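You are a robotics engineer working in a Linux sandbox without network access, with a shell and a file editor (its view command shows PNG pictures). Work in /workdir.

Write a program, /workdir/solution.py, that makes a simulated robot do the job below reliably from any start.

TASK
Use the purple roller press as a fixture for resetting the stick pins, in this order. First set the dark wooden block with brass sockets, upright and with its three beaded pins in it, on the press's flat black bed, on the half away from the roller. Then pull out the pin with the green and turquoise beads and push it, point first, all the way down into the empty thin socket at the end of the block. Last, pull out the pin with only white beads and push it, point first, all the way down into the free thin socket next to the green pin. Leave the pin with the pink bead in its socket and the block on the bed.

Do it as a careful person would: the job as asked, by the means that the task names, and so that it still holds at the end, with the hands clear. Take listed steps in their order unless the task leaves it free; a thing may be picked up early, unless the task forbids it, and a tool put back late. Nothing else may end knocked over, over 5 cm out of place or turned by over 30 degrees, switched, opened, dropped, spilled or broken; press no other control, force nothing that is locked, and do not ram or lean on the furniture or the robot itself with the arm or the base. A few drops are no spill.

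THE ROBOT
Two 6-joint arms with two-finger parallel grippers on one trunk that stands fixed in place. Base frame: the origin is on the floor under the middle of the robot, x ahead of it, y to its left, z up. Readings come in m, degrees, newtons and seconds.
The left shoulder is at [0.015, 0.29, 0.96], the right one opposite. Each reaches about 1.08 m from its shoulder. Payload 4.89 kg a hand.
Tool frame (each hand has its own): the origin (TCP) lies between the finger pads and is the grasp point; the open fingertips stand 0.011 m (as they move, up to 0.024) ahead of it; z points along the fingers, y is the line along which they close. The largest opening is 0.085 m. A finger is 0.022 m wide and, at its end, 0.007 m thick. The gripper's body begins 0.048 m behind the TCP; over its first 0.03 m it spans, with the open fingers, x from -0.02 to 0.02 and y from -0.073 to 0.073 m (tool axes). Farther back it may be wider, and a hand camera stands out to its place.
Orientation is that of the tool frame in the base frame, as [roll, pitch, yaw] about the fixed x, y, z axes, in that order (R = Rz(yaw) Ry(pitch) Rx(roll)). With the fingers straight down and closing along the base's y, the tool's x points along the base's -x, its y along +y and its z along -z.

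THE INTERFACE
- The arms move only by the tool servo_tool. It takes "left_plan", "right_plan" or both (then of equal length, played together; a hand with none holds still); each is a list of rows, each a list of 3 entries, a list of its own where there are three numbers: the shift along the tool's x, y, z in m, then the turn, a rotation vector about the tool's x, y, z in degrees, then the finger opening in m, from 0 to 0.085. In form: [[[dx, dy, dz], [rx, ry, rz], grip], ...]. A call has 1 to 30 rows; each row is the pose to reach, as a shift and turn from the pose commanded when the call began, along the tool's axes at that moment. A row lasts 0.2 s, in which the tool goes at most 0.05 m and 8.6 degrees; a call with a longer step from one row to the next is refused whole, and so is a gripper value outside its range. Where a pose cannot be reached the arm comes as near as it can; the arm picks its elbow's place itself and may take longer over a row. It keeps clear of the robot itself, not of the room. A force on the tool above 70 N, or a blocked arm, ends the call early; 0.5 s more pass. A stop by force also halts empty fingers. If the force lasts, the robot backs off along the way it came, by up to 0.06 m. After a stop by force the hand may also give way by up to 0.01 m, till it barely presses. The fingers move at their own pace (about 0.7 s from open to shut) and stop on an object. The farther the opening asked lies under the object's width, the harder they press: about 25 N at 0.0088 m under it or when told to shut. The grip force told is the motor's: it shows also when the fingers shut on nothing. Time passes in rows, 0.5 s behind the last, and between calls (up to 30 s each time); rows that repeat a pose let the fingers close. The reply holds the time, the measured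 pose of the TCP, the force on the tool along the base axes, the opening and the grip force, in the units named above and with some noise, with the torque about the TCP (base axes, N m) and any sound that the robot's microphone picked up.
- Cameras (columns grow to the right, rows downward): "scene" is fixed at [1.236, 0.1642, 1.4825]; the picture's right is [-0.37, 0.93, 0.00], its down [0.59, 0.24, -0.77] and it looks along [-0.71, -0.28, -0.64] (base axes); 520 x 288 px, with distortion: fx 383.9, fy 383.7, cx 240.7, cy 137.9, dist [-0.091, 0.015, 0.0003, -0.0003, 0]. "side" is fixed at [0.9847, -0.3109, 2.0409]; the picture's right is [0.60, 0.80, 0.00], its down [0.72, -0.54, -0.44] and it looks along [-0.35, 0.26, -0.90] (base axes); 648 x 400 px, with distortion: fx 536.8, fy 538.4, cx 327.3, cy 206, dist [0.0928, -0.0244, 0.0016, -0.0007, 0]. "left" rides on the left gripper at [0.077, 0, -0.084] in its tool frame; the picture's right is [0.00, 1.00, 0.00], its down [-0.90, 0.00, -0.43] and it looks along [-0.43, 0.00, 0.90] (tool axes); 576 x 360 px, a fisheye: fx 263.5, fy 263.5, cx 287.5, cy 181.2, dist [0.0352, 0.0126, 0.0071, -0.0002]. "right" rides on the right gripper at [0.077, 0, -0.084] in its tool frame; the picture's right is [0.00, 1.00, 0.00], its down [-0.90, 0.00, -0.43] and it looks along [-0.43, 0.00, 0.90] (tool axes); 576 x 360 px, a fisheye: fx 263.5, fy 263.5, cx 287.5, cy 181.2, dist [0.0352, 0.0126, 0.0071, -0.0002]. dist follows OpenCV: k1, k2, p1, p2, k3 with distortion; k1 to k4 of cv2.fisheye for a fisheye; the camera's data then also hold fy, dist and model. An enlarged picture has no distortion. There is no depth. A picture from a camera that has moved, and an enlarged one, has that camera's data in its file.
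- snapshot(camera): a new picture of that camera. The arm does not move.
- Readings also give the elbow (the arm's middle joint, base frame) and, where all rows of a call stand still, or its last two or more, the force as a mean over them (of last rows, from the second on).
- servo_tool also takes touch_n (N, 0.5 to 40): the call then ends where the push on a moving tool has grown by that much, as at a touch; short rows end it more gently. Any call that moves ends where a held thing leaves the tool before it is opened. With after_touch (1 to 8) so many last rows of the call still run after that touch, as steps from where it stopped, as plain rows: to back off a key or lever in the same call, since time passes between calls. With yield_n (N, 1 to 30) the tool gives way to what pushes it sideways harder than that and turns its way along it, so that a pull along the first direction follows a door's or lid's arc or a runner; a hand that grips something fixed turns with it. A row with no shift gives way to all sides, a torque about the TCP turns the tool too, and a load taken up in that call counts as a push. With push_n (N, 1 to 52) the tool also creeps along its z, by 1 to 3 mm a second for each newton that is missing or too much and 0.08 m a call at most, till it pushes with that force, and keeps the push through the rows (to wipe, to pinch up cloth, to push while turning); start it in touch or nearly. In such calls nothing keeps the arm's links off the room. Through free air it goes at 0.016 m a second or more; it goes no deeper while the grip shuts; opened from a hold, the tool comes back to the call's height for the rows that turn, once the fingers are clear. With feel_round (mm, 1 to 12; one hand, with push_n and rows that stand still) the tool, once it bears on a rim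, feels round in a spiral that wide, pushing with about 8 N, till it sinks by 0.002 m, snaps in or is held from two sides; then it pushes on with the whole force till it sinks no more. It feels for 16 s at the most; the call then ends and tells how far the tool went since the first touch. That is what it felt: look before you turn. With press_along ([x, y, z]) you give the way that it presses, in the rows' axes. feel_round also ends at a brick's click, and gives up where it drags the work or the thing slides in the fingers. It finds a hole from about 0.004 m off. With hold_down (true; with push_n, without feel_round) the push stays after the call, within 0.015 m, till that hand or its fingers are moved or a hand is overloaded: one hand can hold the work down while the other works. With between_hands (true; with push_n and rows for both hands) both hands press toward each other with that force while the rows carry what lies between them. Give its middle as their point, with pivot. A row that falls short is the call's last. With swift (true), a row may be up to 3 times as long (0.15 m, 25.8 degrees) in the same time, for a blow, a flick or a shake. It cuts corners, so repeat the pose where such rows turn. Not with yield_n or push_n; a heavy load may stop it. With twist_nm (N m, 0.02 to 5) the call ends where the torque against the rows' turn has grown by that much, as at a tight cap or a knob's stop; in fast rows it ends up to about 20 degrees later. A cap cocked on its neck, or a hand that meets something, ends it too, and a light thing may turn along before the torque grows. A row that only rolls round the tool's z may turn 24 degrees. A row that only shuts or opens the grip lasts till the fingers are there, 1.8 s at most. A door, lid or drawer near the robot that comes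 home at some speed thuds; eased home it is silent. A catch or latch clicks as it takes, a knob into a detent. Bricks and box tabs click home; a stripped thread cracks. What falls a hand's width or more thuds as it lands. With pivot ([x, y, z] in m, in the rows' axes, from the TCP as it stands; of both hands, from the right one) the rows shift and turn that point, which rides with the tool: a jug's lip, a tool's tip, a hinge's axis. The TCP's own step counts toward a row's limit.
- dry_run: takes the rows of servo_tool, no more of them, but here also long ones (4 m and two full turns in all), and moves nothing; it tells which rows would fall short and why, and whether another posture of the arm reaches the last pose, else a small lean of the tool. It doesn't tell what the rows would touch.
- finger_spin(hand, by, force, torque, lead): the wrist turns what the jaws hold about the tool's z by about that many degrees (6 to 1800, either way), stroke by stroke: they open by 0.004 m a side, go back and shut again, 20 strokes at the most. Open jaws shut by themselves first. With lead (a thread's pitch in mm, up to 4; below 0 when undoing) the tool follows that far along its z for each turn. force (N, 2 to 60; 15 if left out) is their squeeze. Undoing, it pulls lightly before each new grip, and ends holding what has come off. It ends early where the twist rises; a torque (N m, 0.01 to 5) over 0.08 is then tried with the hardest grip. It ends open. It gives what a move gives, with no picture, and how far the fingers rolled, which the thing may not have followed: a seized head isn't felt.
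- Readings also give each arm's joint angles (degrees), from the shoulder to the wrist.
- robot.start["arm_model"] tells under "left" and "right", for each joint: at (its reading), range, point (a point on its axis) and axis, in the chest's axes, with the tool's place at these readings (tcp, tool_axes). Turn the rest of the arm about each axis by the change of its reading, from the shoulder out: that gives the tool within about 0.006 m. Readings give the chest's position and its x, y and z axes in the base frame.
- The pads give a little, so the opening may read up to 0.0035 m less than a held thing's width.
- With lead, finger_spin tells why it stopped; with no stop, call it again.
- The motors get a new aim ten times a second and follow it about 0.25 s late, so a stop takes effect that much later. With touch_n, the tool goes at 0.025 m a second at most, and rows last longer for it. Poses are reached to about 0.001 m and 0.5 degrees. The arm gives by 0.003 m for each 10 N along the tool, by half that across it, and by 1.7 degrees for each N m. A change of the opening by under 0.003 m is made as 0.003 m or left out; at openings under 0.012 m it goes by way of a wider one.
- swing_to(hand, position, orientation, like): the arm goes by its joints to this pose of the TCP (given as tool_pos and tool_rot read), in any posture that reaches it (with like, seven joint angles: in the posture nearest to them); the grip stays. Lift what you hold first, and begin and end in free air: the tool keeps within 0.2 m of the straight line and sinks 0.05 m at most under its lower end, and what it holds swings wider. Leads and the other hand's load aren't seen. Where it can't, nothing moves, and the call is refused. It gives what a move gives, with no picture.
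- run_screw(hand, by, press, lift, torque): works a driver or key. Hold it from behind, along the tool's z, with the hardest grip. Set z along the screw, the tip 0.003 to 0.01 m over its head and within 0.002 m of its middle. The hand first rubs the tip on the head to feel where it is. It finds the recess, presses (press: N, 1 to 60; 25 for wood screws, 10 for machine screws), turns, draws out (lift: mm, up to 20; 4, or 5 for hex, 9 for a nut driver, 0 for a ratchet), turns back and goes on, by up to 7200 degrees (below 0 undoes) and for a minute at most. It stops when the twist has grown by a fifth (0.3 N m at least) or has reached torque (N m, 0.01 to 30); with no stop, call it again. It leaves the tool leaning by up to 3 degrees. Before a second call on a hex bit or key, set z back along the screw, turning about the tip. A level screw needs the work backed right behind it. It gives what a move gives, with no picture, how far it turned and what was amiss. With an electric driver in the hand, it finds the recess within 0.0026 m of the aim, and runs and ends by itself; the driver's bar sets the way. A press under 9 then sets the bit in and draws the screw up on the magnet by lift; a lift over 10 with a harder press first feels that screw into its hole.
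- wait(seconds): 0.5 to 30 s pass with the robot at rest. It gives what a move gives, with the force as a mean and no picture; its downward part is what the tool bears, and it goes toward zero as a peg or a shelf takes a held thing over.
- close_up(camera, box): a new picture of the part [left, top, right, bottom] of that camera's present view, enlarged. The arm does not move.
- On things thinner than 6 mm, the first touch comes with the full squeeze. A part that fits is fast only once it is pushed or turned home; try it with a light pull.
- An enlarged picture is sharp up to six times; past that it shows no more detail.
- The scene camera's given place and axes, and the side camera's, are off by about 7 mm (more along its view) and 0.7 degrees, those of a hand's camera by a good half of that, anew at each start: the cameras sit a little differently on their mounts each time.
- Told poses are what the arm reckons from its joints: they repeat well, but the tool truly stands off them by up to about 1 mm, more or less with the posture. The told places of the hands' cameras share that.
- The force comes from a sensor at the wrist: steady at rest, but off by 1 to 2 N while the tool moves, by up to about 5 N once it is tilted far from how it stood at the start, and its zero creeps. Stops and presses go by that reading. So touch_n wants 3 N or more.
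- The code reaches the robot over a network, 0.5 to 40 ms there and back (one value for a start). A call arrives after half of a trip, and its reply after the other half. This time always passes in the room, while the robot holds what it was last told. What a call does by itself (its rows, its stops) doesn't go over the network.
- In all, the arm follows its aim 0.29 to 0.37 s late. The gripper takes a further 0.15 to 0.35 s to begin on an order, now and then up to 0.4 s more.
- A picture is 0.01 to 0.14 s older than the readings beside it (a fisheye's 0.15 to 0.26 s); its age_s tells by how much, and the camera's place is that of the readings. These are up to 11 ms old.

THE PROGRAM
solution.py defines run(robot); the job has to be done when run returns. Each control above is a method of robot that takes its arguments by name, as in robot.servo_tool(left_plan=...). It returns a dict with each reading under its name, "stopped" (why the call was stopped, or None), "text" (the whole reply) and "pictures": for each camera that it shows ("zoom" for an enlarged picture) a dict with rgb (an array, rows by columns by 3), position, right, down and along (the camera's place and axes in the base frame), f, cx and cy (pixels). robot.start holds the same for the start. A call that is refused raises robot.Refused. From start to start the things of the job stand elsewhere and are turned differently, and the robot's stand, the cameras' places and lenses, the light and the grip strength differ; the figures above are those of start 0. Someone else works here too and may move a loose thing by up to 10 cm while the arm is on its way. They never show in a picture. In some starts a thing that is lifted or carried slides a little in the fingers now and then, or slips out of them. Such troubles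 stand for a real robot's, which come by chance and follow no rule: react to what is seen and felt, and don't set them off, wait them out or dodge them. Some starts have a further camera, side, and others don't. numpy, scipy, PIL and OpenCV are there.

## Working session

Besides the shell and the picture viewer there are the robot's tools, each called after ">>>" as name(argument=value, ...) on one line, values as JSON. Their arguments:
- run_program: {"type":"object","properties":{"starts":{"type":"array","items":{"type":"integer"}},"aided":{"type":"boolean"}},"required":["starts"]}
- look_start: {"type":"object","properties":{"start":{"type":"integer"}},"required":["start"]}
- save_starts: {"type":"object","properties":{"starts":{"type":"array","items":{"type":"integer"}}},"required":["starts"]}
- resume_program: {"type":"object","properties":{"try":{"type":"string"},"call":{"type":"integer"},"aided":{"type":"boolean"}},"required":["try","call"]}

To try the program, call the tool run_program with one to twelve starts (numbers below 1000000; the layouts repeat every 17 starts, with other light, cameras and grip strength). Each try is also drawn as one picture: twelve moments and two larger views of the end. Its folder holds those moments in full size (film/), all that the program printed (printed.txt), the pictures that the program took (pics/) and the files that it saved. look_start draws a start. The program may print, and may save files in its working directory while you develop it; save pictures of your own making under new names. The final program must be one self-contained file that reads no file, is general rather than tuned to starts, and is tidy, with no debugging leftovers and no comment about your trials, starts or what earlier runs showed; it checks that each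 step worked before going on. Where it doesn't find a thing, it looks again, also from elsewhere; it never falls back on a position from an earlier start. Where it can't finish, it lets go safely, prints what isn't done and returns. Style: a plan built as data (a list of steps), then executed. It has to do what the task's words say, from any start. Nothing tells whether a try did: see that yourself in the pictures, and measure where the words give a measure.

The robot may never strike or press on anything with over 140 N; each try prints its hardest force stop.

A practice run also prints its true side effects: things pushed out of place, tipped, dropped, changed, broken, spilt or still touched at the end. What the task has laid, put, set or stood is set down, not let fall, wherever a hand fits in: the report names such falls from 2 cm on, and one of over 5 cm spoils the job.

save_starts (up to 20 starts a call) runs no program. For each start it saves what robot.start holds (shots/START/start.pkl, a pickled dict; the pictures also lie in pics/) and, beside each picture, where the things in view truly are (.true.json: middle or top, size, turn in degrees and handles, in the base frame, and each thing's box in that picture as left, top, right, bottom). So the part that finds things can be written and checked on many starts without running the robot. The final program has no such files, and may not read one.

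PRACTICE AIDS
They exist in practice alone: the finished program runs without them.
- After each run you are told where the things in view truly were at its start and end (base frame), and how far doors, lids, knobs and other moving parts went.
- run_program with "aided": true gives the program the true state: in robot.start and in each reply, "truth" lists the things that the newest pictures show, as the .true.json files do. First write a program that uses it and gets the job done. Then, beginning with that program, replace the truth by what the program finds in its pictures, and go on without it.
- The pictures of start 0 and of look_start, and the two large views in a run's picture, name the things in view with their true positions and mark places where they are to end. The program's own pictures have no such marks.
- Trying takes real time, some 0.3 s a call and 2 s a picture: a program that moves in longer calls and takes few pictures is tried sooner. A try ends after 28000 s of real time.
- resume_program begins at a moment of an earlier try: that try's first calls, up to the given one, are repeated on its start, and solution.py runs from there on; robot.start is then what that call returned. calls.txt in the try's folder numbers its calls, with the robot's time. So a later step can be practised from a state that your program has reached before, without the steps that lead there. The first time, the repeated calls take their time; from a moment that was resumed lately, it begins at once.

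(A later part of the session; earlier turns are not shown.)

View /workdir/dev/final12.jpg

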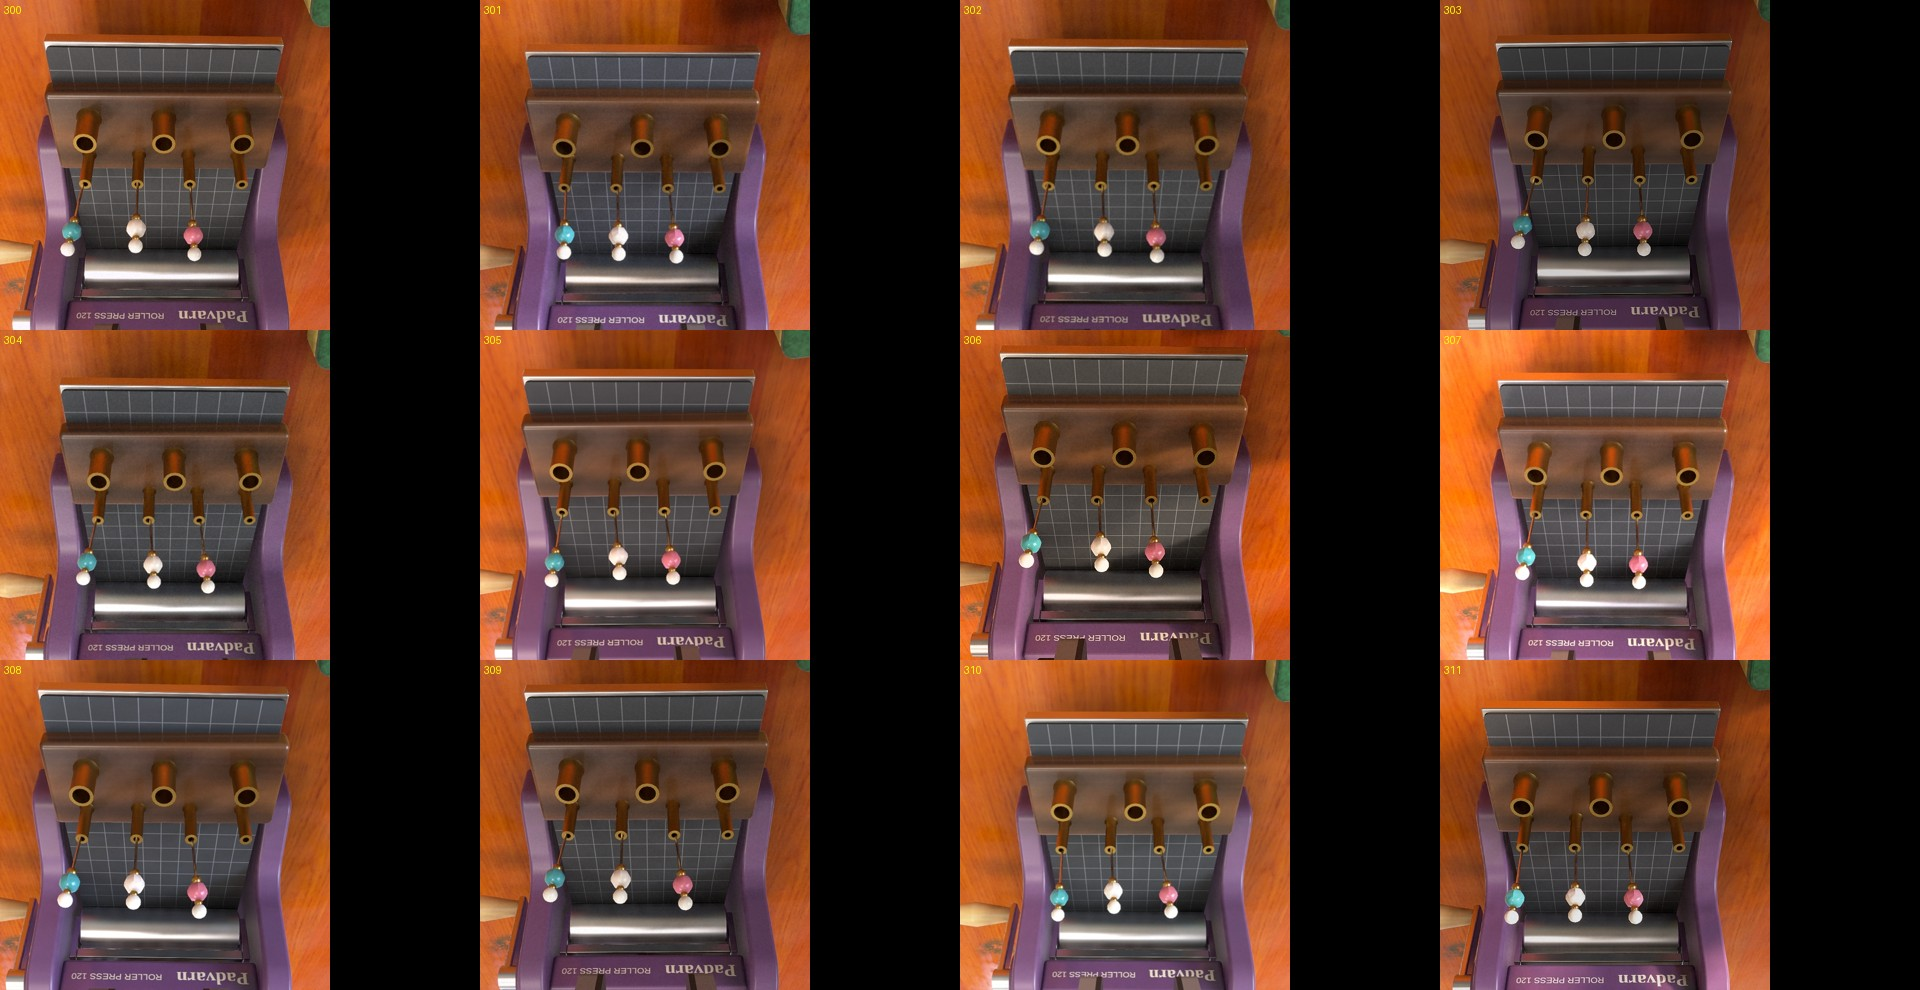

